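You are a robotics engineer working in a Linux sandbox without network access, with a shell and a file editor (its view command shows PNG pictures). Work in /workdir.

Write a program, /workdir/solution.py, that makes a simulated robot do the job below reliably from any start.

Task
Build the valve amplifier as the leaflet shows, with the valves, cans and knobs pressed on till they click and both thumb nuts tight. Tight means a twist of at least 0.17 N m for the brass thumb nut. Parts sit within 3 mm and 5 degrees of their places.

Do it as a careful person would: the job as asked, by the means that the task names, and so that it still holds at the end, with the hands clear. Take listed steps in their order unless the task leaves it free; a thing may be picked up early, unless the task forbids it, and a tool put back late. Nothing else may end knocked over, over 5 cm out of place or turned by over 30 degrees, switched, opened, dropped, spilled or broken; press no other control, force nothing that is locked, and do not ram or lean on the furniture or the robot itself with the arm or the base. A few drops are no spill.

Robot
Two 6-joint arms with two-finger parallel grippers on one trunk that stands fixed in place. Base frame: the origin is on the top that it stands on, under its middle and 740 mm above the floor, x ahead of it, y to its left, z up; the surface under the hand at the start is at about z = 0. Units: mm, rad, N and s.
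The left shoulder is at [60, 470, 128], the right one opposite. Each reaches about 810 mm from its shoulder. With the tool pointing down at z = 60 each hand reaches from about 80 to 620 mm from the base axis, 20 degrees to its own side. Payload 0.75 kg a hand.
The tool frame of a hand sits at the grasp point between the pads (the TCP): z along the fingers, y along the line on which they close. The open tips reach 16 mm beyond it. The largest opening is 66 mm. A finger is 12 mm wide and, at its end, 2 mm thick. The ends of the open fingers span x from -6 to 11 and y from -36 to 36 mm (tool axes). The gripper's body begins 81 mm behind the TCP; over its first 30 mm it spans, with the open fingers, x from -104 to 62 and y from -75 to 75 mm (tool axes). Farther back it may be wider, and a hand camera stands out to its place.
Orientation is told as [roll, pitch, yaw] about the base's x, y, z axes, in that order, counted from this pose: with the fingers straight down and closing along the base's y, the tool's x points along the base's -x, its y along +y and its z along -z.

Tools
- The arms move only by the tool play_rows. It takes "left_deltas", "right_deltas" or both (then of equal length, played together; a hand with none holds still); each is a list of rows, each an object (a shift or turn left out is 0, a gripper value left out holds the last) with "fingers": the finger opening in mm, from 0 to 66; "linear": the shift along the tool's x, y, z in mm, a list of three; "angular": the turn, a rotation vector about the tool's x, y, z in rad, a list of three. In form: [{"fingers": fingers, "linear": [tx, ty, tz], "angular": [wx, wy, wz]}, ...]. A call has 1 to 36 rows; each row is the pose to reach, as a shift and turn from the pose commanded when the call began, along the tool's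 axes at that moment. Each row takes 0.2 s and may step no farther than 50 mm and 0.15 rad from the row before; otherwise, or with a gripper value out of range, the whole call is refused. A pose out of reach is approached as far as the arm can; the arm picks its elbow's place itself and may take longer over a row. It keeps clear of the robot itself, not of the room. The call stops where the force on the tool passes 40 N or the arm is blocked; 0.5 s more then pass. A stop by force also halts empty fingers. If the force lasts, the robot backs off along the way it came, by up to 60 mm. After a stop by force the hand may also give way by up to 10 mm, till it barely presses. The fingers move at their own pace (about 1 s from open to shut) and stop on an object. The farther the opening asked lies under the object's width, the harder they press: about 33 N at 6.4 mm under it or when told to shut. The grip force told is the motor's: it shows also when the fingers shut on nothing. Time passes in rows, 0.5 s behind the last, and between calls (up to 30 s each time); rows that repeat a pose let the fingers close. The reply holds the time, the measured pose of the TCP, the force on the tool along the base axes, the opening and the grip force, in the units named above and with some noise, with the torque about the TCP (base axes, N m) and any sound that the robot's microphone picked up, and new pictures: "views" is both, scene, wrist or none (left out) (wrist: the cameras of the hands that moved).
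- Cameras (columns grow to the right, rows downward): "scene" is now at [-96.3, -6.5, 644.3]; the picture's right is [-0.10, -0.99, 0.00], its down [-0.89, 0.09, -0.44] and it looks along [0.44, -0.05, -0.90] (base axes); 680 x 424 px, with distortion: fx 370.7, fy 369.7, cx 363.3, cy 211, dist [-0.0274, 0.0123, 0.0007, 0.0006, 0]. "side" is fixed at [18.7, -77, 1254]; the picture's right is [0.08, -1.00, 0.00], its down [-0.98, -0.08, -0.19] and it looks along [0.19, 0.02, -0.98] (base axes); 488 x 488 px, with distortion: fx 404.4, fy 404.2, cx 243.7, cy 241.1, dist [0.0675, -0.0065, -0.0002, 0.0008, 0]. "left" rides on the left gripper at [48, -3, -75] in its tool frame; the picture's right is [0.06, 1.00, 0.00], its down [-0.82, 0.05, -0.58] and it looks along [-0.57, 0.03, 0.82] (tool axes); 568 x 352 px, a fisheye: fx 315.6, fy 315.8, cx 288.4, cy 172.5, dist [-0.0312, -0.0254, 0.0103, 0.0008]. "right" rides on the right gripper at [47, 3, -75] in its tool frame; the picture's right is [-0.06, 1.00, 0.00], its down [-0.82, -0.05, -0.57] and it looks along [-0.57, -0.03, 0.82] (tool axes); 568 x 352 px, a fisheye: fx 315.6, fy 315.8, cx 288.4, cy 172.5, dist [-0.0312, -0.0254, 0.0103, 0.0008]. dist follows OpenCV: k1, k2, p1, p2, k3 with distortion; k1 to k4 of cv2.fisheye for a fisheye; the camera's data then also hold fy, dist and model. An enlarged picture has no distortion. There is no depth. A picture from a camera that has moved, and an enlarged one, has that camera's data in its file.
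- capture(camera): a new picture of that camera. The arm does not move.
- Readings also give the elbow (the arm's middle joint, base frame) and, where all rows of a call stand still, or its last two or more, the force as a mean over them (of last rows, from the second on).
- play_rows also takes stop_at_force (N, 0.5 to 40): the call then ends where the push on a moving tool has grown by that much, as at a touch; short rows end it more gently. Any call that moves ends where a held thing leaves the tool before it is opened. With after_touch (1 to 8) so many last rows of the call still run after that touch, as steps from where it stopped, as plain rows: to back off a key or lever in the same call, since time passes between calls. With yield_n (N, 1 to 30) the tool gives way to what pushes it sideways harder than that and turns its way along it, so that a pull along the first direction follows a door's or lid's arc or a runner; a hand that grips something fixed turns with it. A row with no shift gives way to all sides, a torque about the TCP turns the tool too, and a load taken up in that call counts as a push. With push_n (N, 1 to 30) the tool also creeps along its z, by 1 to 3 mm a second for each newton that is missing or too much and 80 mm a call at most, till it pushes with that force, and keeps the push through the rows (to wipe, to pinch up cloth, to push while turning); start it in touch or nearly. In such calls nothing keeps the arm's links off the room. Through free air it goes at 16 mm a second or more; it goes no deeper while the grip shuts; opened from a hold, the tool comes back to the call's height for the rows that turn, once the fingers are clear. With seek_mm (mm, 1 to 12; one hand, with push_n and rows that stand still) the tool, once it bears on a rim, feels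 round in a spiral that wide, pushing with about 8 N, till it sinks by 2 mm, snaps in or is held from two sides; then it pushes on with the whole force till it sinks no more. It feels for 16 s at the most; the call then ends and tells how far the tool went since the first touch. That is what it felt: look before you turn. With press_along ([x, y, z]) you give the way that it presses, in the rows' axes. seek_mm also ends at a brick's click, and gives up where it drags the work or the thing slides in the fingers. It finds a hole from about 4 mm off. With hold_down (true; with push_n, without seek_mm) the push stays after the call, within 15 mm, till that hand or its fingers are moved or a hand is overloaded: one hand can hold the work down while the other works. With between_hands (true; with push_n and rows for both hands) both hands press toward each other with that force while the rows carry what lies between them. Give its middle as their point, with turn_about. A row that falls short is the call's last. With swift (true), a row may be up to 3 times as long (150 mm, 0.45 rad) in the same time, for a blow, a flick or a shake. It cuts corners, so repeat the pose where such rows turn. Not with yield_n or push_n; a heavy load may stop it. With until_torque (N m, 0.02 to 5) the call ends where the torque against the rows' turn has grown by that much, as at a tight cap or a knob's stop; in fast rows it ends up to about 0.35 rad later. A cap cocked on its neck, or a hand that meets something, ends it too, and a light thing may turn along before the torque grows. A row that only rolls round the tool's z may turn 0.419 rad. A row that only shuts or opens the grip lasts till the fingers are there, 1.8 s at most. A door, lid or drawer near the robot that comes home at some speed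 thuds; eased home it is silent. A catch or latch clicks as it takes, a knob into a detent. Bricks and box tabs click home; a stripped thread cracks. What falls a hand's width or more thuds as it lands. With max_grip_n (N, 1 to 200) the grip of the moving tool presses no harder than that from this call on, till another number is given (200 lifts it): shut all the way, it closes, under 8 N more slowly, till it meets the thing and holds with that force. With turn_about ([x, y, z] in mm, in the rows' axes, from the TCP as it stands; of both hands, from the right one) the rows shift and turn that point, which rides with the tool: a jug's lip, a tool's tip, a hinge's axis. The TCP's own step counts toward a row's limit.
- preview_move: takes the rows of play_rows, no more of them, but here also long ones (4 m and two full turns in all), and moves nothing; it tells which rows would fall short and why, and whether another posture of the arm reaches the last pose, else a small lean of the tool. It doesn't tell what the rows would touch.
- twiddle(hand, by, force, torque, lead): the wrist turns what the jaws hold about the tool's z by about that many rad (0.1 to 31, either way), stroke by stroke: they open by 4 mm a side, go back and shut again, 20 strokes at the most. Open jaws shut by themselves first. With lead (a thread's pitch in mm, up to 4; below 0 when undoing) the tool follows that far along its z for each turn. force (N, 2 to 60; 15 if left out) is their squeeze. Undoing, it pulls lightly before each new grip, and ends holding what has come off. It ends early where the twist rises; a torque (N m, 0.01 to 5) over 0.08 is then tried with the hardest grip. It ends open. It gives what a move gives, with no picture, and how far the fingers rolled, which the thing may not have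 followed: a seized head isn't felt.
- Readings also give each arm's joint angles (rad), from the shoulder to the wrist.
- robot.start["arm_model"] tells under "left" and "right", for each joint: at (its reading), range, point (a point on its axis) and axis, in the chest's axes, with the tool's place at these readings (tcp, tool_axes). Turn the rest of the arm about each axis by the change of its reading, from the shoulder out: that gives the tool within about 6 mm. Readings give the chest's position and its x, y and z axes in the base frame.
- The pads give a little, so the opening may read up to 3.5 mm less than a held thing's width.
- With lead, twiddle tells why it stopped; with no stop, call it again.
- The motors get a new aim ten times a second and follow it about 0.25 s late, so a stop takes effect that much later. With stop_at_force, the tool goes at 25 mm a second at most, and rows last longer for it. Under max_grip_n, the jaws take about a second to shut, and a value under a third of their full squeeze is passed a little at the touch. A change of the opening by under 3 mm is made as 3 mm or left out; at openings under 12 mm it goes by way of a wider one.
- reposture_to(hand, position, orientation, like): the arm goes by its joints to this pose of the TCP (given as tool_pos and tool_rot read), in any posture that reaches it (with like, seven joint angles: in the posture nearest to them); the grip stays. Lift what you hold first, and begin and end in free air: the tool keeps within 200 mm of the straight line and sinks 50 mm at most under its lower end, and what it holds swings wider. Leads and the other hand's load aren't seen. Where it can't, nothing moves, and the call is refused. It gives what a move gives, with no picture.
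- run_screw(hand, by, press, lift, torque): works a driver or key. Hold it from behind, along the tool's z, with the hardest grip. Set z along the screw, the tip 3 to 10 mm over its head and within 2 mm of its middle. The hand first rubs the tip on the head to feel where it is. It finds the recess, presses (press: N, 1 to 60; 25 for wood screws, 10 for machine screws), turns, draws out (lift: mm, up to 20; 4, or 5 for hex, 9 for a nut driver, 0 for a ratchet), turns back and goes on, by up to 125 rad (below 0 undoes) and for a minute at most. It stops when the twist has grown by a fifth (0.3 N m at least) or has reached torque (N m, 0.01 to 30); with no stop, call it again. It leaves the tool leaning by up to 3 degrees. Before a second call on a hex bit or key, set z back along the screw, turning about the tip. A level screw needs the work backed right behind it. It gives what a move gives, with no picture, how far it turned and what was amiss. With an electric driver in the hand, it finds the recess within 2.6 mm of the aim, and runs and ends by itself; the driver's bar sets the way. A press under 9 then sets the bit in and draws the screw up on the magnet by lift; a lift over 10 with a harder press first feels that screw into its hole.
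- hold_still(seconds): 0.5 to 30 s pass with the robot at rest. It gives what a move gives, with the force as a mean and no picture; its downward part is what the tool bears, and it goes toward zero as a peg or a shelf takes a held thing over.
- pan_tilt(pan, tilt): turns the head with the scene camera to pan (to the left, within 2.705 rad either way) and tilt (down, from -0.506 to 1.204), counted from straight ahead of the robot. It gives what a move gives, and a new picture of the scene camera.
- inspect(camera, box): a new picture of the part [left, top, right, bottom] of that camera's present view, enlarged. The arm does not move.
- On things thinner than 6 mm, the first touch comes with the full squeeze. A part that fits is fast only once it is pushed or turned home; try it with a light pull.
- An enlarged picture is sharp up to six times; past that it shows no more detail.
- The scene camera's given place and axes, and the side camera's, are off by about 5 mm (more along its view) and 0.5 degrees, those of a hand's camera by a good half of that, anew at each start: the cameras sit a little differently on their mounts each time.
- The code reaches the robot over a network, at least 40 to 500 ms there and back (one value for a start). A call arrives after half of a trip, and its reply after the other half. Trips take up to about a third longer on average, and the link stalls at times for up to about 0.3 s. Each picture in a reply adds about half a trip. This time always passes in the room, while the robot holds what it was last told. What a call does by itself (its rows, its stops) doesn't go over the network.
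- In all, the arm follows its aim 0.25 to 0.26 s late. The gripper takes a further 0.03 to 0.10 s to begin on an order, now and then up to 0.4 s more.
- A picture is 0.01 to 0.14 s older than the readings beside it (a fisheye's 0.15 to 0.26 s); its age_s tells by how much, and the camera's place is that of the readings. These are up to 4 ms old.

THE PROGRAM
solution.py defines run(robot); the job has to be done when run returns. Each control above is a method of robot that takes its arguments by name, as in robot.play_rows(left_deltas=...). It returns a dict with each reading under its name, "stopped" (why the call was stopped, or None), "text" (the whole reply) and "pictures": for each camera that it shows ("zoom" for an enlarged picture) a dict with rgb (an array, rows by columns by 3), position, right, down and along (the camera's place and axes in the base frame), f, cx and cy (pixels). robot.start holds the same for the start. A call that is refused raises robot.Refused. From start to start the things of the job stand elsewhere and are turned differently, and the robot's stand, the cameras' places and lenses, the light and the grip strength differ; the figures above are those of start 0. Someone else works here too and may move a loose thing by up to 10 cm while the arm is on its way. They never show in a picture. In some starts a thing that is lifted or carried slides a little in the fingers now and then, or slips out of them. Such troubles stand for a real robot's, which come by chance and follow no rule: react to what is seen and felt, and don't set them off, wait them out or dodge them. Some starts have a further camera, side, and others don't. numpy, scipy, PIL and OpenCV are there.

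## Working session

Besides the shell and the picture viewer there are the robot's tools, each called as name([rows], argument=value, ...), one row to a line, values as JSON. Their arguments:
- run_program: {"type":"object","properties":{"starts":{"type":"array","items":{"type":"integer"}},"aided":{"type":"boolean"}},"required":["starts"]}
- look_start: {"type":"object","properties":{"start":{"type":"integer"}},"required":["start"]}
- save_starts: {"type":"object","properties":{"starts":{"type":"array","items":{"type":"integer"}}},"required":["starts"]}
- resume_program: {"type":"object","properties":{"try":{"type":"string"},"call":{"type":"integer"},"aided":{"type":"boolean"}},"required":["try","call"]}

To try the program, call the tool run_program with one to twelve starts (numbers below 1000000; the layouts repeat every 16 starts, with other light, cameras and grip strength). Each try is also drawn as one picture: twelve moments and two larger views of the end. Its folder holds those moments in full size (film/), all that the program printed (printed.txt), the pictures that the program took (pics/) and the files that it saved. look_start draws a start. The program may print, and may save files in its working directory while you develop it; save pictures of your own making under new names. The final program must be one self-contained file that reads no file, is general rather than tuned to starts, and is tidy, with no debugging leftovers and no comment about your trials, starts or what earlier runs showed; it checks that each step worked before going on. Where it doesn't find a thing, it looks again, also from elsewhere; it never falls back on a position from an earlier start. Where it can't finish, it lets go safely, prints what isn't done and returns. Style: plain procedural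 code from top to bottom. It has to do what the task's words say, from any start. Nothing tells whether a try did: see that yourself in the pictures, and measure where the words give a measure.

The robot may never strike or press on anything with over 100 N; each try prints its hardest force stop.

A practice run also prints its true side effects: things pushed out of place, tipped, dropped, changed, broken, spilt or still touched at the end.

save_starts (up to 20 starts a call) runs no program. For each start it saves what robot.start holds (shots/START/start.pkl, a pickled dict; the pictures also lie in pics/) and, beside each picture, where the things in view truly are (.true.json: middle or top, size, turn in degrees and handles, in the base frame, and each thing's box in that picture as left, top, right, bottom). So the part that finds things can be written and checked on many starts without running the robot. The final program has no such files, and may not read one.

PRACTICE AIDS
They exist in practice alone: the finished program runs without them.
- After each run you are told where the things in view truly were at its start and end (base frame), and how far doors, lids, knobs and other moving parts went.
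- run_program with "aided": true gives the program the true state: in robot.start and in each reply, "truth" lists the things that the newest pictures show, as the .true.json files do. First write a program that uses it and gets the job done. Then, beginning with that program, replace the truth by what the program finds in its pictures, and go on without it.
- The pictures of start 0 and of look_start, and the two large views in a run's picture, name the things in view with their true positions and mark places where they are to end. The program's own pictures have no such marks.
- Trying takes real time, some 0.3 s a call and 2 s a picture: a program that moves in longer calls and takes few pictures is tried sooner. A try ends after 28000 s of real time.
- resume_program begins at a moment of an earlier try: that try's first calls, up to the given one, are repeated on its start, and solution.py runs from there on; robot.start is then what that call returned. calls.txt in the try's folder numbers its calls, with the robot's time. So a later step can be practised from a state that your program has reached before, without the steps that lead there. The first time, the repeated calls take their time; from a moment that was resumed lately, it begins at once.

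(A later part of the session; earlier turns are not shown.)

run_program(starts=[68,69,70,71])

```text
start 68: the program ran to its end; ended at 1696 s after 923 calls; force stops 1, the hardest at 40 N; side effects: amp knob1 is still touched; picture: runs/036_start68/film.png
truly, at the start (base frame, mm): amplifier chassis middle [197.0, -178.0, 57.0], turned -180.0 degrees; valve guard middle [456.0, -125.0, 19.0], turned -89.0 degrees; output transformer middle [472.0, -394.0, 25.0], turned 161.0 degrees; valve shield middle [400.0, -489.0, 33.0], turned -13.0 degrees; guard spacer middle [296.0, -444.0, 26.0], turned -164.0 degrees; output transformer middle [203.0, -474.0, 25.0], turned 4.0 degrees; valve shield middle [195.0, -383.0, 33.0], turned -14.0 degrees; guard spacer middle [449.0, -318.0, 26.0], turned -84.0 degrees; rectifier valve middle [201.0, 12.0, 16.0], turned -161.0 degrees; capacitor can middle [302.0, 312.0, 15.0], turned 139.0 degrees; capacitor can middle [571.0, 184.0, 15.0], turned -148.0 degrees; input valve middle [222.0, 182.0, 14.0], turned 96.0 degrees; input valve middle [155.0, 232.0, 15.0], turned -119.0 degrees; power valve middle [112.0, -5.0, 15.0], turned -87.0 degrees; power valve middle [358.0, 37.0, 15.0], turned -47.0 degrees; brass thumb nut middle [552.0, -432.0, 7.0], turned -139.0 degrees
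truly, at the end (base frame, mm): amplifier chassis middle [197.0, -179.0, 57.0], turned -180.0 degrees; valve guard middle [197.0, -171.0, 99.0], turned -180.0 degrees; output transformer middle [472.0, -394.0, 25.0], turned 161.0 degrees; valve shield middle [400.0, -489.0, 33.0], turned -13.0 degrees; guard spacer middle [54.0, -171.0, 71.0], turned -102.0 degrees; output transformer middle [203.0, -474.0, 25.0], turned 4.0 degrees; valve shield middle [192.0, -387.0, 33.0], turned -13.0 degrees; guard spacer middle [340.0, -170.0, 71.0], turned -63.0 degrees; rectifier valve middle [201.0, 12.0, 16.0], turned -161.0 degrees; capacitor can middle [302.0, 312.0, 15.0], turned 139.0 degrees; capacitor can middle [571.0, 184.0, 15.0], turned -148.0 degrees; input valve middle [222.0, 182.0, 14.0], turned 96.0 degrees; input valve middle [155.0, 232.0, 15.0], turned -119.0 degrees; power valve middle [112.0, -5.0, 15.0], turned -87.0 degrees; power valve middle [358.0, 37.0, 15.0], turned -47.0 degrees; brass thumb nut middle [340.0, -170.0, 109.0], turned -121.0 degrees
True

start 69: the program ran to its end; ended at 3597 s after 1660 calls; force stops 0; side effects: none; picture: runs/036_start69/film.png
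truly, at the start (base frame, mm): amplifier chassis middle [210.0, -101.0, 57.0], turned -91.0 degrees; valve guard middle [457.0, -76.0, 19.0], turned -95.0 degrees; output transformer middle [626.0, -389.0, 25.0], turned -75.0 degrees; valve shield middle [325.0, -391.0, 33.0], turned 114.0 degrees; guard spacer middle [268.0, -506.0, 26.0], turned 168.0 degrees; output transformer middle [516.0, -438.0, 25.0], turned 0.0 degrees; valve shield middle [394.0, -426.0, 33.0], turned -89.0 degrees; guard spacer middle [140.0, -325.0, 26.0], turned 101.0 degrees; rectifier valve middle [483.0, 144.0, 50.0], turned 104.0 degrees; capacitor can middle [426.0, 325.0, 15.0], turned 180.0 degrees; capacitor can middle [117.0, 171.0, 15.0], turned -88.0 degrees; input valve middle [248.0, 327.0, 15.0], turned 72.0 degrees; input valve middle [365.0, 344.0, 15.0], turned 131.0 degrees; power valve middle [554.0, 221.0, 15.0], turned 46.0 degrees; power valve middle [217.0, 129.0, 15.0], turned -47.0 degrees; brass thumb nut middle [346.0, -181.0, 7.0], turned 111.0 degrees
truly, at the end (base frame, mm): amplifier chassis middle [206.0, -102.0, 57.0], turned -91.0 degrees; valve guard middle [198.0, -101.0, 99.0], turned -91.0 degrees; output transformer middle [626.0, -389.0, 25.0], turned -75.0 degrees; valve shield middle [327.0, -392.0, 33.0], turned 113.0 degrees; guard spacer middle [202.0, 41.0, 71.0], turned -131.0 degrees; output transformer middle [516.0, -438.0, 25.0], turned 0.0 degrees; valve shield middle [394.0, -426.0, 33.0], turned -89.0 degrees; guard spacer middle [195.0, -244.0, 71.0], turned -62.0 degrees; rectifier valve middle [483.0, 144.0, 50.0], turned 104.0 degrees; capacitor can middle [426.0, 325.0, 15.0], turned 180.0 degrees; capacitor can middle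 [117.0, 171.0, 15.0], turned -88.0 degrees; input valve middle [248.0, 327.0, 15.0], turned 72.0 degrees; input valve middle [365.0, 344.0, 15.0], turned 131.0 degrees; power valve middle [554.0, 221.0, 15.0], turned 46.0 degrees; power valve middle [217.0, 129.0, 15.0], turned -47.0 degrees; brass thumb nut middle [194.0, -245.0, 109.0], turned 111.0 degrees
True

start 70: the program ran to its end; ended at 3845 s after 1593 calls; force stops 0; side effects: none; picture: runs/036_start70/film.png
truly, at the start (base frame, mm): amplifier chassis middle [315.0, -100.0, 57.0], turned -90.0 degrees; valve guard middle [475.0, -70.0, 19.0], turned -89.0 degrees; output transformer middle [469.0, -341.0, 25.0], turned 42.0 degrees; valve shield middle [326.0, -352.0, 33.0], turned 139.0 degrees; guard spacer middle [455.0, -423.0, 26.0], turned 20.0 degrees; output transformer middle [492.0, -493.0, 25.0], turned -44.0 degrees; valve shield middle [298.0, -424.0, 33.0], turned 164.0 degrees; guard spacer middle [397.0, -431.0, 26.0], turned -90.0 degrees; rectifier valve middle [376.0, 327.0, 16.0], turned 11.0 degrees; capacitor can middle [372.0, 128.0, 43.0], turned 178.0 degrees; capacitor can middle [213.0, 263.0, 15.0], turned 98.0 degrees; input valve middle [508.0, 296.0, 15.0], turned -164.0 degrees; input valve middle [113.0, 93.0, 15.0], turned -117.0 degrees; power valve middle [194.0, 146.0, 15.0], turned 102.0 degrees; power valve middle [565.0, 150.0, 15.0], turned -44.0 degrees; brass thumb nut middle [617.0, -407.0, 7.0], turned 3.0 degrees
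truly, at the end (base frame, mm): amplifier chassis middle [331.0, -146.0, 57.0], turned -92.0 degrees; valve guard middle [323.0, -146.0, 88.0], turned -92.0 degrees; output transformer middle [393.0, -355.0, 25.0], turned 44.0 degrees; valve shield middle [326.0, -352.0, 33.0], turned 139.0 degrees; guard spacer middle [326.0, -2.0, 71.0], turned -130.0 degrees; output transformer middle [492.0, -493.0, 25.0], turned -44.0 degrees; valve shield middle [298.0, -424.0, 33.0], turned 164.0 degrees; guard spacer middle [146.0, 235.0, 9.0], turned -44.0 degrees; rectifier valve middle [376.0, 327.0, 16.0], turned 11.0 degrees; capacitor can middle [372.0, 128.0, 43.0], turned 178.0 degrees; capacitor can middle [213.0, 263.0, 15.0], turned 98.0 degrees; input valve middle [508.0, 296.0, 15.0], turned -164.0 degrees; input valve middle [113.0, 93.0, 15.0], turned -117.0 degrees; power valve middle [194.0, 146.0, 15.0], turned 102.0 degrees; power valve middle [565.0, 150.0, 15.0], turned -44.0 degrees; brass thumb nut middle [326.0, -3.0, 111.0], turned 135.0 degrees
True

start 71: the program ran to its end; ended at 4096 s after 1665 calls; force stops 0; side effects: none; picture: runs/036_start71/film.png
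truly, at the start (base frame, mm): amplifier chassis middle [315.0, -100.0, 57.0], turned -90.0 degrees; valve guard middle [464.0, -96.0, 19.0], turned -91.0 degrees; output transformer middle [433.0, -419.0, 25.0], turned 59.0 degrees; valve shield middle [578.0, -461.0, 33.0], turned 70.0 degrees; guard spacer middle [508.0, -324.0, 26.0], turned -113.0 degrees; output transformer middle [598.0, -372.0, 25.0], turned -175.0 degrees; valve shield middle [319.0, -434.0, 33.0], turned -153.0 degrees; guard spacer middle [146.0, -140.0, 26.0], turned 131.0 degrees; rectifier valve middle [407.0, 312.0, 16.0], turned -26.0 degrees; capacitor can middle [231.0, 194.0, 20.0], turned 175.0 degrees; capacitor can middle [508.0, 206.0, 15.0], turned -48.0 degrees; input valve middle [623.0, 185.0, 15.0], turned 99.0 degrees; input valve middle [299.0, 345.0, 15.0], turned 79.0 degrees; power valve middle [219.0, 112.0, 19.0], turned -178.0 degrees; power valve middle [126.0, 5.0, 15.0], turned 108.0 degrees; brass thumb nut middle [360.0, -348.0, 7.0], turned -10.0 degrees
truly, at the end (base frame, mm): amplifier chassis middle [313.0, -101.0, 57.0], turned -90.0 degrees; valve guard middle [318.0, -483.0, 3.0], turned -25.0 degrees; output transformer middle [429.0, -357.0, 25.0], turned -180.0 degrees; valve shield middle [578.0, -461.0, 33.0], turned 70.0 degrees; guard spacer middle [472.0, -126.0, 15.0], turned -82.0 degrees; output transformer middle [598.0, -372.0, 25.0], turned -175.0 degrees; valve shield middle [322.0, -427.0, 33.0], turned -155.0 degrees; guard spacer middle [306.0, 42.0, 71.0], turned -120.0 degrees; rectifier valve middle [407.0, 312.0, 16.0], turned -26.0 degrees; capacitor can middle [231.0, 194.0, 20.0], turned 175.0 degrees; capacitor can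 middle [508.0, 206.0, 15.0], turned -48.0 degrees; input valve middle [623.0, 185.0, 15.0], turned 99.0 degrees; input valve middle [299.0, 345.0, 15.0], turned 79.0 degrees; power valve middle [219.0, 112.0, 19.0], turned -180.0 degrees; power valve middle [111.0, 56.0, 15.0], turned -171.0 degrees; brass thumb nut middle [305.0, 42.0, 109.0], turned 41.0 degrees
True
```

```bash
cd /workdir; python3 ch.py 036
```

```text
== 036_start68
   [63] 0 guard spac ok C@303,-308,132
   [145] 1 guard spac ok C@249,-59,136
   [329] 3 thumb nut ok C@451,-403,117
   [476] 4 thumb nut ok C@398,-252,113
   [712] 5 knob ok C@386,-298,108
   [816] 6 knob noplace:871 noplace:875 noplace:879 noplace:883 noplace:887 noplace:891 FAILED:891 noplace:895 noplace:899 noplace:903 noplace:907 noplace:911 noplace:915 noplace:919 noplace:923 END 7 real 1061.23 cpu 272.22
== 036_start69
   [63] 0 guard spac ok C@158,-158,113
   [189] 1 guard spac ok C@246,-173,123
   [301] 2 guard notfast:339
   [394] 3 thumb nut C@293,-105,128 slip notfast:493 notfast:519 notfast:545 notfast:571 notfast:598 FAILED:598
   [602] 4 thumb nut notthere:608 C@370,-124,127 slip
   [900] 5 knob ok C@246,-355,119
   [1012] 6 knob nogrip:1204 C@293,-146,118 slip met:1361 moved:1398 met2:1435 nogrip:1657 FAILED:1657 END 7 real 2053.33 cpu 672.65
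== 036_start70
   [63] 0 guard spac C@329,-191,118 slip notfast:236 notthere:412 notthere:560 NOTFOUND:752 FAILED:752
   [755] 1 guard spac NOTFOUND:964 FAILED:964
   [967] 2 guard nogo:1008 nogo:1033 notfast:1097
   [1163] 3 thumb nut C@204,-28,88 slip the thumb nut is not on its stud :1324 the thumb nut is not on its stud :1580 if time.process_time()>LIMIT[0]: raise KeyboardInterrupt('cpu limit') KeyboardInterrupt: cpu limit END 3 real 2874.52 cpu 1501.94
== 036_start71
   [63] 0 guard spac ok C@437,-152,101
   [276] 1 guard spac notthere:282 notthere:334 NOTFOUND:647 FAILED:647
   [650] 2 guard notfast:704 notfast:763 slip moved:877 notthere:922 moved:960 FAILED:960
   [963] 3 thumb nut ok slip
   [1192] 4 thumb nut C@381,-304,119 slip nogrip:1426
   [1544] 5 knob ok C@202,-130,113
   [1629] 6 knob C@234,-255,114 slip if time.process_time()>LIMIT[0]: raise KeyboardInterrupt('cpu limit') KeyboardInterrupt: cpu limit END 6 real 3064.02 cpu 1505.49
```

```bash
cd /workdir && ls && wc -l src/*.py && python3 ch.py 036 | cut -c1-400 | head -80
```

```text
__pycache__
amp.py
amp_old.py
ba.py
build.py
c1.py
c2.py
c3.py
c4.py
ch.py
data
dev.py
dv.py
e1.py
e2.py
e3.py
e4.py
e5.py
e6.py
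ed.py
exp.py
f1.py
f2.py
f3.py
f4.py
g1.py
g2.py
g3.py
g4.py
g5.py
g6.py
g7.py
g8.py
g9.py
lay.py
lg.sh
mk.py
mkres.py
mont.py
mos.py
old
p1.py
p2.py
pans.py
pics
rep.sh
runs
sh.py
shots
solution.py
src
src_v4
src_v8
start0
t1.py
t10.py
t11.py
t12.py
t13.py
t14.py
t15.py
t2.py
t3.py
t4.py
t5.py
t6.py
t7.py
t8.py
t9.py
v
vis.py
wide.py
    31 src/10_head.py
    83 src/20_geometry.py
   210 src/30_arm.py
    92 src/40_camera.py
   108 src/44_shapes.py
   152 src/46_fit.py
   189 src/48_world.py
   182 src/50_calibrate.py
   331 src/55_find.py
   456 src/60_pick.py
   203 src/70_seat.py
    88 src/90_run.py
  2125 total
== 036_start68
   [63] 0 guard spac ok C@303,-308,132
   [145] 1 guard spac ok C@249,-59,136
   [329] 3 thumb nut ok C@451,-403,117
   [476] 4 thumb nut ok C@398,-252,113
   [712] 5 knob ok C@386,-298,108
   [816] 6 knob noplace:871 noplace:875 noplace:879 noplace:883 noplace:887 noplace:891 FAILED:891 noplace:895 noplace:899 noplace:903 noplace:907 noplace:911 noplace:915 noplace:919 noplace:923 END 7 real 1061.23 cpu 272.22
== 036_start69
   [63] 0 guard spac ok C@158,-158,113
   [189] 1 guard spac ok C@246,-173,123
   [301] 2 guard notfast:339
   [394] 3 thumb nut C@293,-105,128 slip notfast:493 notfast:519 notfast:545 notfast:571 notfast:598 FAILED:598
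   [602] 4 thumb nut notthere:608 C@370,-124,127 slip
   [900] 5 knob ok C@246,-355,119
   [1012] 6 knob nogrip:1204 C@293,-146,118 slip met:1361 moved:1398 met2:1435 nogrip:1657 FAILED:1657 END 7 real 2053.33 cpu 672.65
== 036_start70
   [63] 0 guard spac C@329,-191,118 slip notfast:236 notthere:412 notthere:560 NOTFOUND:752 FAILED:752
   [755] 1 guard spac NOTFOUND:964 FAILED:964
   [967] 2 guard nogo:1008 nogo:1033 notfast:1097
   [1163] 3 thumb nut C@204,-28,88 slip the thumb nut is not on its stud :1324 the thumb nut is not on its stud :1580 if time.process_time()>LIMIT[0]: raise KeyboardInterrupt('cpu limit') KeyboardInterrupt: cpu limit END 3 real 2874.52 cpu 1501.94
== 036_start71
   [63] 0 guard spac ok C@437,-152,101
   [276] 1 guard spac notthere:282 notthere:334 NOTFOUND:647 FAILED:647
   [650] 2 guard notfast:704 notfast:763 slip moved:877 notthere:922 moved:960 FAILED:960
   [963] 3 thumb nut ok slip
   [1192] 4 thumb nut C@381,-304,119 slip nogrip:1426
   [1544] 5 knob ok C@202,-130,113
   [1629] 6 knob C@234,-255,114 slip if time.process_time()>LIMIT[0]: raise KeyboardInterrupt('cpu limit') KeyboardInterrupt: cpu limit END 6 real 3064.02 cpu 1505.49
```

```bash
cd /workdir && cat src/10_head.py src/20_geometry.py src/30_arm.py src/40_camera.py
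```

```text
"""Builds the valve amplifier with two soft arms.

The cameras and both arms are first calibrated against the dots on the chassis. Then each part
is found, picked, measured in the hand, put in its place and checked, in the leaflet's order.

Lengths are in mm and angles in rad. A pose is a 4 x 4 matrix. A part's own frame has its origin
in the middle of its lower end and z pointing up along it.
"""
import contextlib
import itertools
from types import SimpleNamespace as Record

import cv2
import numpy as np
from scipy import ndimage
from scipy.optimize import least_squares
from scipy.spatial import cKDTree
from scipy.spatial.transform import Rotation

# All that the program has found out so far; run() fills it.
S = Record()


class Trouble(Exception):
    """An attempt that did not work; the text says why."""


class Hopeless(Trouble):
    """A trouble that trying again will not mend."""


# ---------------------------------------------------------------- geometry

X, Y, Z = range(3)


def shift(x=0.0, y=0.0, z=0.0):
    offset = np.stack(np.broadcast_arrays(x, y, z), -1)
    pose = np.tile(np.eye(4), offset.shape[:-1] + (1, 1))
    pose[..., :3, 3] = offset
    return pose


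def turn(axis, angle):
    i, j = (axis + 1) % 3, (axis + 2) % 3
    pose = np.tile(np.eye(4), np.shape(angle) + (1, 1))
    pose[..., i, i] = pose[..., j, j] = np.cos(angle)
    pose[..., j, i] = np.sin(angle)
    pose[..., i, j] = -np.sin(angle)
    return pose


def frame(axes, origin):
    pose = np.eye(4)
    pose[:3, :3], pose[:3, 3] = axes, origin
    return pose


def from_vector(v):
    """The pose for a shift (first three numbers) and a rotation vector (last three)."""
    return frame(cv2.Rodrigues(np.array(v[3:], float))[0], v[:3])


def to_vector(pose):
    return np.concatenate([pose[..., :3, 3], Rotation.from_matrix(pose[..., :3, :3]).as_rotvec()], -1)


def inverse(pose):
    return np.linalg.inv(pose)


def apply(pose, points):
    """Points given in the frame of a pose (or of several), in the outer frame."""
    points = np.asarray(points, float)
    origin = pose[..., :3, 3] if points.ndim == 1 else pose[..., None, :3, 3]
    return points @ np.swapaxes(pose[..., :3, :3], -1, -2) + origin


def length(v):
    return np.sqrt(np.einsum("...i,...i", v, v))


def unit(v):
    return v / np.maximum(length(v), 1e-9)[..., None]


def wrap(angle):
    return (angle + np.pi) % (2 * np.pi) - np.pi


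def heading(v):
    return np.arctan2(v[..., 1], v[..., 0])


def circle(radius, z, angles):
    return np.stack(np.broadcast_arrays(radius * np.cos(angles), radius * np.sin(angles), z), -1)


def around(count):
    return np.arange(count) * 2 * np.pi / count


def grid(low, high, step, z=0.0):
    steps = np.broadcast_to(step, 2)
    x, y = np.meshgrid(*(np.arange(a, b + 1e-6, s) for a, b, s in zip(low, high, steps)), indexing="ij")
    return np.stack([x, y, np.full(x.shape, float(z))], -1)


def between(a, b, shares):
    """Poses on the straight way from a to b."""
    step = to_vector(inverse(a) @ b)
    return np.array([a @ from_vector(step * share) for share in shares])


# ---------------------------------------------------------------- the arms

LEFT, RIGHT = "left", "right"
SHOULDER = {LEFT: (60, 470, 128), RIGHT: (60, -470, 128)}
UPPER_ARM, CRANK, FOREARM, WRIST_TO_TCP = 305.94, 0.1974, 300.0, 199.8
LOWEST = np.array([-2.6, -1.5, 0.42, -2.3, 0.3, -2.98])  # clear of the stops and of singular postures
HIGHEST = np.array([2.6, 1.17, 2.95, 2.3, 2.14, 2.98])
PARKED = np.array([0.0, -0.6, 1.85, 0.0, 1.85, 0.0])
DOWN = turn(Y, np.pi)
# Friction leaves each joint short of its aim. It lags by USUAL_LAG when it goes the way of the
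# sign of DEAD_BAND, as it does on the way down, and by DEAD_BAND less when it goes the other way.
DEAD_BAND = np.array([0.007, 0.028, 0.013, 0.01, -0.01, 0.008])
USUAL_LAG = np.array([0.0035, -0.002, 0.001, 0.005, -0.005, 0.004])
RUN_UP = np.array([0.008, 0.022, 0.012, 0.01, -0.01, 0.008])
STIFFNESS = np.array([135, 280, 390, 65, 105, 5]) * 1000.0  # N mm for each rad of lag


def links(hand, q):
    """The frames of the elbow, the wrist and the tool for these joint angles."""
    elbow = shift(*SHOULDER[hand]) @ turn(Z, q[..., 0]) @ turn(Y, q[..., 1] + CRANK) @ shift(z=UPPER_ARM)
    wrist = elbow @ turn(Y, q[..., 2] - CRANK) @ shift(z=FOREARM)
    tool = wrist @ turn(Z, q[..., 3]) @ turn(Y, q[..., 4]) @ turn(Z, q[..., 5]) @ shift(z=WRIST_TO_TCP)
    return elbow, wrist, tool


def solve_joints(hand, pose):
    """Joint angles for a tool pose, elbow up; NaN where it is too far."""
    centre = pose[..., :3, 3] - WRIST_TO_TCP * pose[..., :3, 2] - SHOULDER[hand]
    far = length(centre)
    with np.errstate(invalid="ignore"):
        bend = np.arccos((far ** 2 - UPPER_ARM ** 2 - FOREARM ** 2) / (2 * UPPER_ARM * FOREARM))
    lean = np.arccos(centre[..., 2] / far) - np.arctan2(FOREARM * np.sin(bend), UPPER_ARM + FOREARM * np.cos(bend))
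    rest = turn(Y, -lean - bend) @ turn(Z, -heading(centre)) @ pose
    return np.stack([heading(centre), lean - CRANK, bend + CRANK, np.arctan2(rest[..., 1, 2], rest[..., 0, 2]),
                     np.arccos(np.clip(rest[..., 2, 2], -1, 1)), np.arctan2(rest[..., 2, 1], -rest[..., 2, 0])], -1)


def tool_pose(hand, motors):
    """Where the tool truly is at these motor readings."""
    arm = S.arms[hand]
    return arm.base @ links(hand, motors + arm.offsets)[2]


def motors_for(hand, pose):
    arm = S.arms[hand]
    return wrap(solve_joints(hand, inverse(arm.base) @ pose) - arm.offsets)


def joint_room(motors):
    """How far the nearest joint is from its limit; below zero where the pose is out of reach."""
    return np.nan_to_num(np.minimum(motors - LOWEST, HIGHEST - motors).min(-1), nan=-1.0)


def stretch(hand, motors):
    """How far the wrist is from the shoulder's upright axis; close to it the arm's place is badly known."""
    return length(links(hand, motors)[1][..., :2, 3] - SHOULDER[hand][:2])


def other_than(hand):
    return RIGHT if hand == LEFT else LEFT


def read_pose(hand):
    axes = Rotation.from_euler("xyz", S.now[hand + "_tool_rot"]).as_matrix()
    return frame(axes @ DOWN[:3, :3], S.now[hand + "_tool_pos"])


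def motors_now(hand):
    return solve_joints(hand, read_pose(hand))


def tool_now(hand):
    return tool_pose(hand, motors_now(hand))


def opening(hand):
    return S.now[hand + "_gripper_width"]


def act(name, **arguments):
    """One call to the robot; keeps its readings."""
    try:
        reply = getattr(S.robot, name)(**arguments)
    except S.robot.Refused as refusal:
        raise Trouble(f"the robot refused a call: {refusal}") from None
    if "left_tool_pos" in reply:
        S.now = reply
    S.clicks += any(sound in line for line in reply["text"].splitlines() if line.startswith("heard") for sound in ("snap", "click"))
    return reply


def rows_to(hand, aims):
    return [{"linear": v[:3].tolist(), "angular": v[3:].tolist()} for v in to_vector(inverse(S.arms[hand].aim) @ aims)]


def play(hand, aims, fingers=None, **options):
    """One call of rows; aims are poses as the motors read them. Tells whether all were played."""
    arm, rows = S.arms[hand], rows_to(hand, aims)
    if fingers is not None:
        rows[0]["fingers"] = float(fingers)
    reply = act("play_rows", **{hand + "_deltas": rows}, **options)
    arm.aim = aims[-1]
    played = not reply["stopped"] and "out of reach" not in reply["text"]
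    if not played or "push_n" in options:
        lose_aim(hand)
    if arm.held and "left the tool" in str(reply["stopped"]):
        lose_hold(hand)
    return played


def lose_hold(hand):
    held, S.arms[hand].held = S.arms[hand].held, None
    S.lost_at = (tool_now(hand) @ held.pose)[:3, 3]
    raise Trouble(f"the {held.kind.name} slipped out of the {hand} hand")


def lose_aim(hand):
    """After a stop or a push the commanded pose is only known to be near the measured one."""
    arm = S.arms[hand]
    arm.goal, arm.backwards, arm.aim_known = motors_now(hand), np.zeros(6), False
    arm.aim = links(hand, arm.goal + arm.lag)[2]


def reset_aim(hand):
    """In free air, command a known pose again. Where the robot refuses, the estimate has to do for the next move."""
    arm = S.arms[hand]
    if not arm.aim_known:
        lose_aim(hand)
        angles = Rotation.from_matrix((arm.aim @ DOWN)[:3, :3]).as_euler("xyz")
        with contextlib.suppress(Trouble):
            act("reposture_to", hand=hand, position=arm.aim[:3, 3].tolist(), orientation=angles.tolist(),
                like=list(S.now[hand + "_joint angles"]))
            arm.aim_known = True


def follow(hand, waypoints, step=45.0, **options):
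    """Go by the joints through these motor angles, about `step` mm a row, making up for friction."""
    arm = S.arms[hand]
    aims, last = [], solve_joints(hand, arm.aim)
    for goal in waypoints:
        arm.backwards = np.where(abs(goal - arm.goal) > 2e-4, (goal - arm.goal) * DEAD_BAND < 0, arm.backwards)
        ends = np.array([arm.goal, goal]) + arm.lag - DEAD_BAND * arm.backwards
        fine = links(hand, np.linspace(*ends, 13))[2]
        moves = to_vector(inverse(fine[:-1]) @ fine[1:])
        pace = step
        if arm.held and arm.held.kind is TRANSFORMER:  # at full stretch the shoulder lifts this load only slowly
            pace = min(step, np.interp(stretch(hand, ends).max(), (490, 560), (30, 7)))
        count = int(12 * max(length(moves[:, :3]).max() / pace, length(moves[:, 3:]).max() / 0.135)) + 1
        rows = np.linspace(*ends, count + 1)[1:]
        jump = to_vector(inverse(links(hand, last)[2]) @ links(hand, rows[0])[2])
        if length(jump[:3]) > 49 or length(jump[3:]) > 0.145:
            aims.append((last + rows[0]) / 2)
        aims += list(rows)
        arm.goal, last = goal, rows[-1]
    poses = links(hand, np.array(aims))[2]
    return all(play(hand, poses[first:first + 36], **options) for first in range(0, len(poses), 36))


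def set_fingers(hand, width, **options):
    return play(hand, S.arms[hand].aim[None], fingers=width, **options)


def tool_goal(hand):
    return tool_pose(hand, S.arms[hand].goal)


def slide(hand, end, step=12.0, **options):
    """Move the tool in a straight line to a pose."""
    way = to_vector(inverse(tool_goal(hand)) @ end)
    count = int(max(length(way[:3]) / step, length(way[3:]) / 0.1)) + 1
    motors = motors_for(hand, between(tool_goal(hand), end, np.linspace(0, 1, count + 1)[1:]))
    if joint_room(motors).min() < -0.12:
        raise Trouble("a straight move is out of reach")
    return follow(hand, [*motors, motors[-1]], **options)


def learn_lag(hand):
    """Make up for most of a clear miss, and for less of a small one, which may be chance."""
    arm = S.arms[hand]
    share = np.interp(length(tool_now(hand)[:3, 3] - tool_goal(hand)[:3, 3]), (1, 3), (0.45, 0.85))
    arm.lag = np.clip(arm.lag + share * (arm.goal - motors_now(hand)), USUAL_LAG - 0.05, USUAL_LAG + 0.05)


def settle(hand, pose, within=0.8):
    """Bring the tool exactly to a pose in free air, learning how far each joint lags."""
    goal = motors_for(hand, pose)
    if joint_room(goal) < -0.1:
        raise Trouble("the place is out of reach")
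    reset_aim(hand)
    for _ in range(4):
        if not follow(hand, goal - np.outer((1, 1, 0.5, 0.15, 0, 0), RUN_UP)) or length(S.now[hand + "_contact_force"]) > 22:
            raise Trouble("the hand met something on its way")
        note("   settle", hand, tool_now(hand)[:3, 3] - pose[:3, 3], 1000 * (goal - motors_now(hand)))  # dev
        learn_lag(hand)
        if length(tool_now(hand)[:3, 3] - pose[:3, 3]) < within:
            break


def reach_in(hand, pose):
    """Slide the open fingers on to a pose, stopping at a touch. Tells whether they got there."""
    for _ in range(3):
        free = slide(hand, pose, stop_at_force=12)
        miss = to_vector(inverse(pose) @ tool_now(hand))[:3]
        note("reached", miss, free)  # dev
        if not free or length(miss) < 3:
            break
        learn_lag(hand)
    return miss[2] > -4.5


# ---------------------------------------------------------------- cameras

SCENE = "scene"
WORK_AREA = [(-50, -400, 0), (-50, 380, 0), (720, -600, 60), (720, 420, 60), (150, -560, 60), (150, 420, 60)]


def given_pose(picture):
    u, _, v = np.linalg.svd(np.column_stack([picture["right"], picture["down"], picture["along"]]))
    return frame(u @ v, picture["position"])


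def camera_pose(camera, given=None):
    """The true pose of a camera: now, or when it was said to be at `given`."""
    if camera == SCENE:
        return S.scene_pose
    arm = S.arms[camera]
    motors = motors_now(camera) if given is None else solve_joints(camera, given @ inverse(arm.given_mount))
    return tool_pose(camera, motors) @ arm.mount


def raw_pixels(camera, rays):
    """Where rays in a camera's frame fall in its plain, distorted picture."""
    lens = S.robot.start["pictures"][camera]
    off_axis = np.maximum(length(rays[:, :2]), 1e-9)
    angle = np.arctan2(off_axis, rays[:, 2])
    radius = angle if lens.get("model") == "fisheye" else np.tan(np.minimum(angle, 1.05))
    radius = radius * (1 + lens["dist"][0] * radius ** 2 + lens["dist"][1] * radius ** 4)
    return rays[:, :2] * (lens["f"] * radius / off_axis)[:, None] + (lens["cx"], lens["cy"])


def box_round(camera, points):
    """The part of a camera's picture that holds these points."""
    pixels = raw_pixels(camera, apply(inverse(camera_pose(camera)), points))
    size = S.robot.start["pictures"][camera]["rgb"].shape[1::-1]
    return np.clip(pixels.min(0), 0, size), np.clip(pixels.max(0), 0, size)


def enlarge(camera, low, high):
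    if (high - low).min() < 8:
        raise Trouble(f"the place is out of the {camera} camera's view")
    box = [int(v) for v in (*np.floor(low), *np.ceil(high))]
    picture = act("inspect", camera=camera, box=box)["pictures"]["zoom"]
    given = given_pose(picture)
    return Record(camera=camera, rgb=picture["rgb"], f=picture["f"], centre=np.array([picture["cx"], picture["cy"]]),
                  given=given, pose=camera_pose(camera, given), hidden_by=hand_hulls(camera))


def look(camera, points):
    """An enlarged picture that shows these points."""
    return enlarge(camera, *box_round(camera, np.asarray(points, float)))


def panorama(points, tiles=3, f=1000.0):
    """One sharp picture from the scene camera, put together from enlarged ones."""
    low, high = box_round(SCENE, np.asarray(points, float))
    size = (high - low) / tiles
    parts = [enlarge(SCENE, np.maximum(low + size * cell - 2, low), np.minimum(low + size * np.add(cell, 1) + 2, high))
             for cell in np.ndindex(tiles, tiles)]
    corners = np.array([(np.array([(0, 0), p.rgb.shape[1::-1]]) - p.centre) * f / p.f for p in parts]).reshape(-1, 2)
    centre = -np.floor(corners.min(0))
    width, height = np.ceil(corners.max(0) + centre).astype(int)
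    rgb = np.zeros((height, width, 3), np.uint8)
    for part in parts:
        scale = f / part.f
        matrix = np.column_stack([scale * np.eye(2), centre - scale * part.centre])
        warped = cv2.warpAffine(part.rgb, matrix, (width, height))
        shown = cv2.warpAffine(np.uint8(part.rgb.any(-1)), matrix, (width, height), flags=cv2.INTER_NEAREST)
        inside = cv2.erode(shown, np.ones((3, 3))) > 0
        rgb[inside] = warped[inside]
    return Record(camera=SCENE, rgb=rgb, f=f, centre=centre, pose=S.scene_pose, hidden_by=[])


def project(view, points, pose=None):
    local = apply(inverse(view.pose if pose is None else pose), points)
    return view.f * local[..., :2] / np.maximum(local[..., 2:], 1.0) + view.centre


def on_level(view, pixels, z):
    """The points at height z that these pixels show."""
    flat = (np.asarray(pixels, float) - view.centre) / view.f
    rays = np.concatenate([flat, np.ones_like(flat[..., :1])], -1) @ view.pose[:3, :3].T
    return view.pose[:3, 3] + rays * ((z - view.pose[2, 3]) / np.minimum(rays[..., 2:], -1e-3))


def pixels_per_mm(view, point):
    return view.f / max(apply(inverse(view.pose), point)[2], 1.0)


def cube(centre, half):
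    return np.asarray(centre, float) + np.multiply(half, 2 * np.array(list(np.ndindex(2, 2, 2))) - 1)
```

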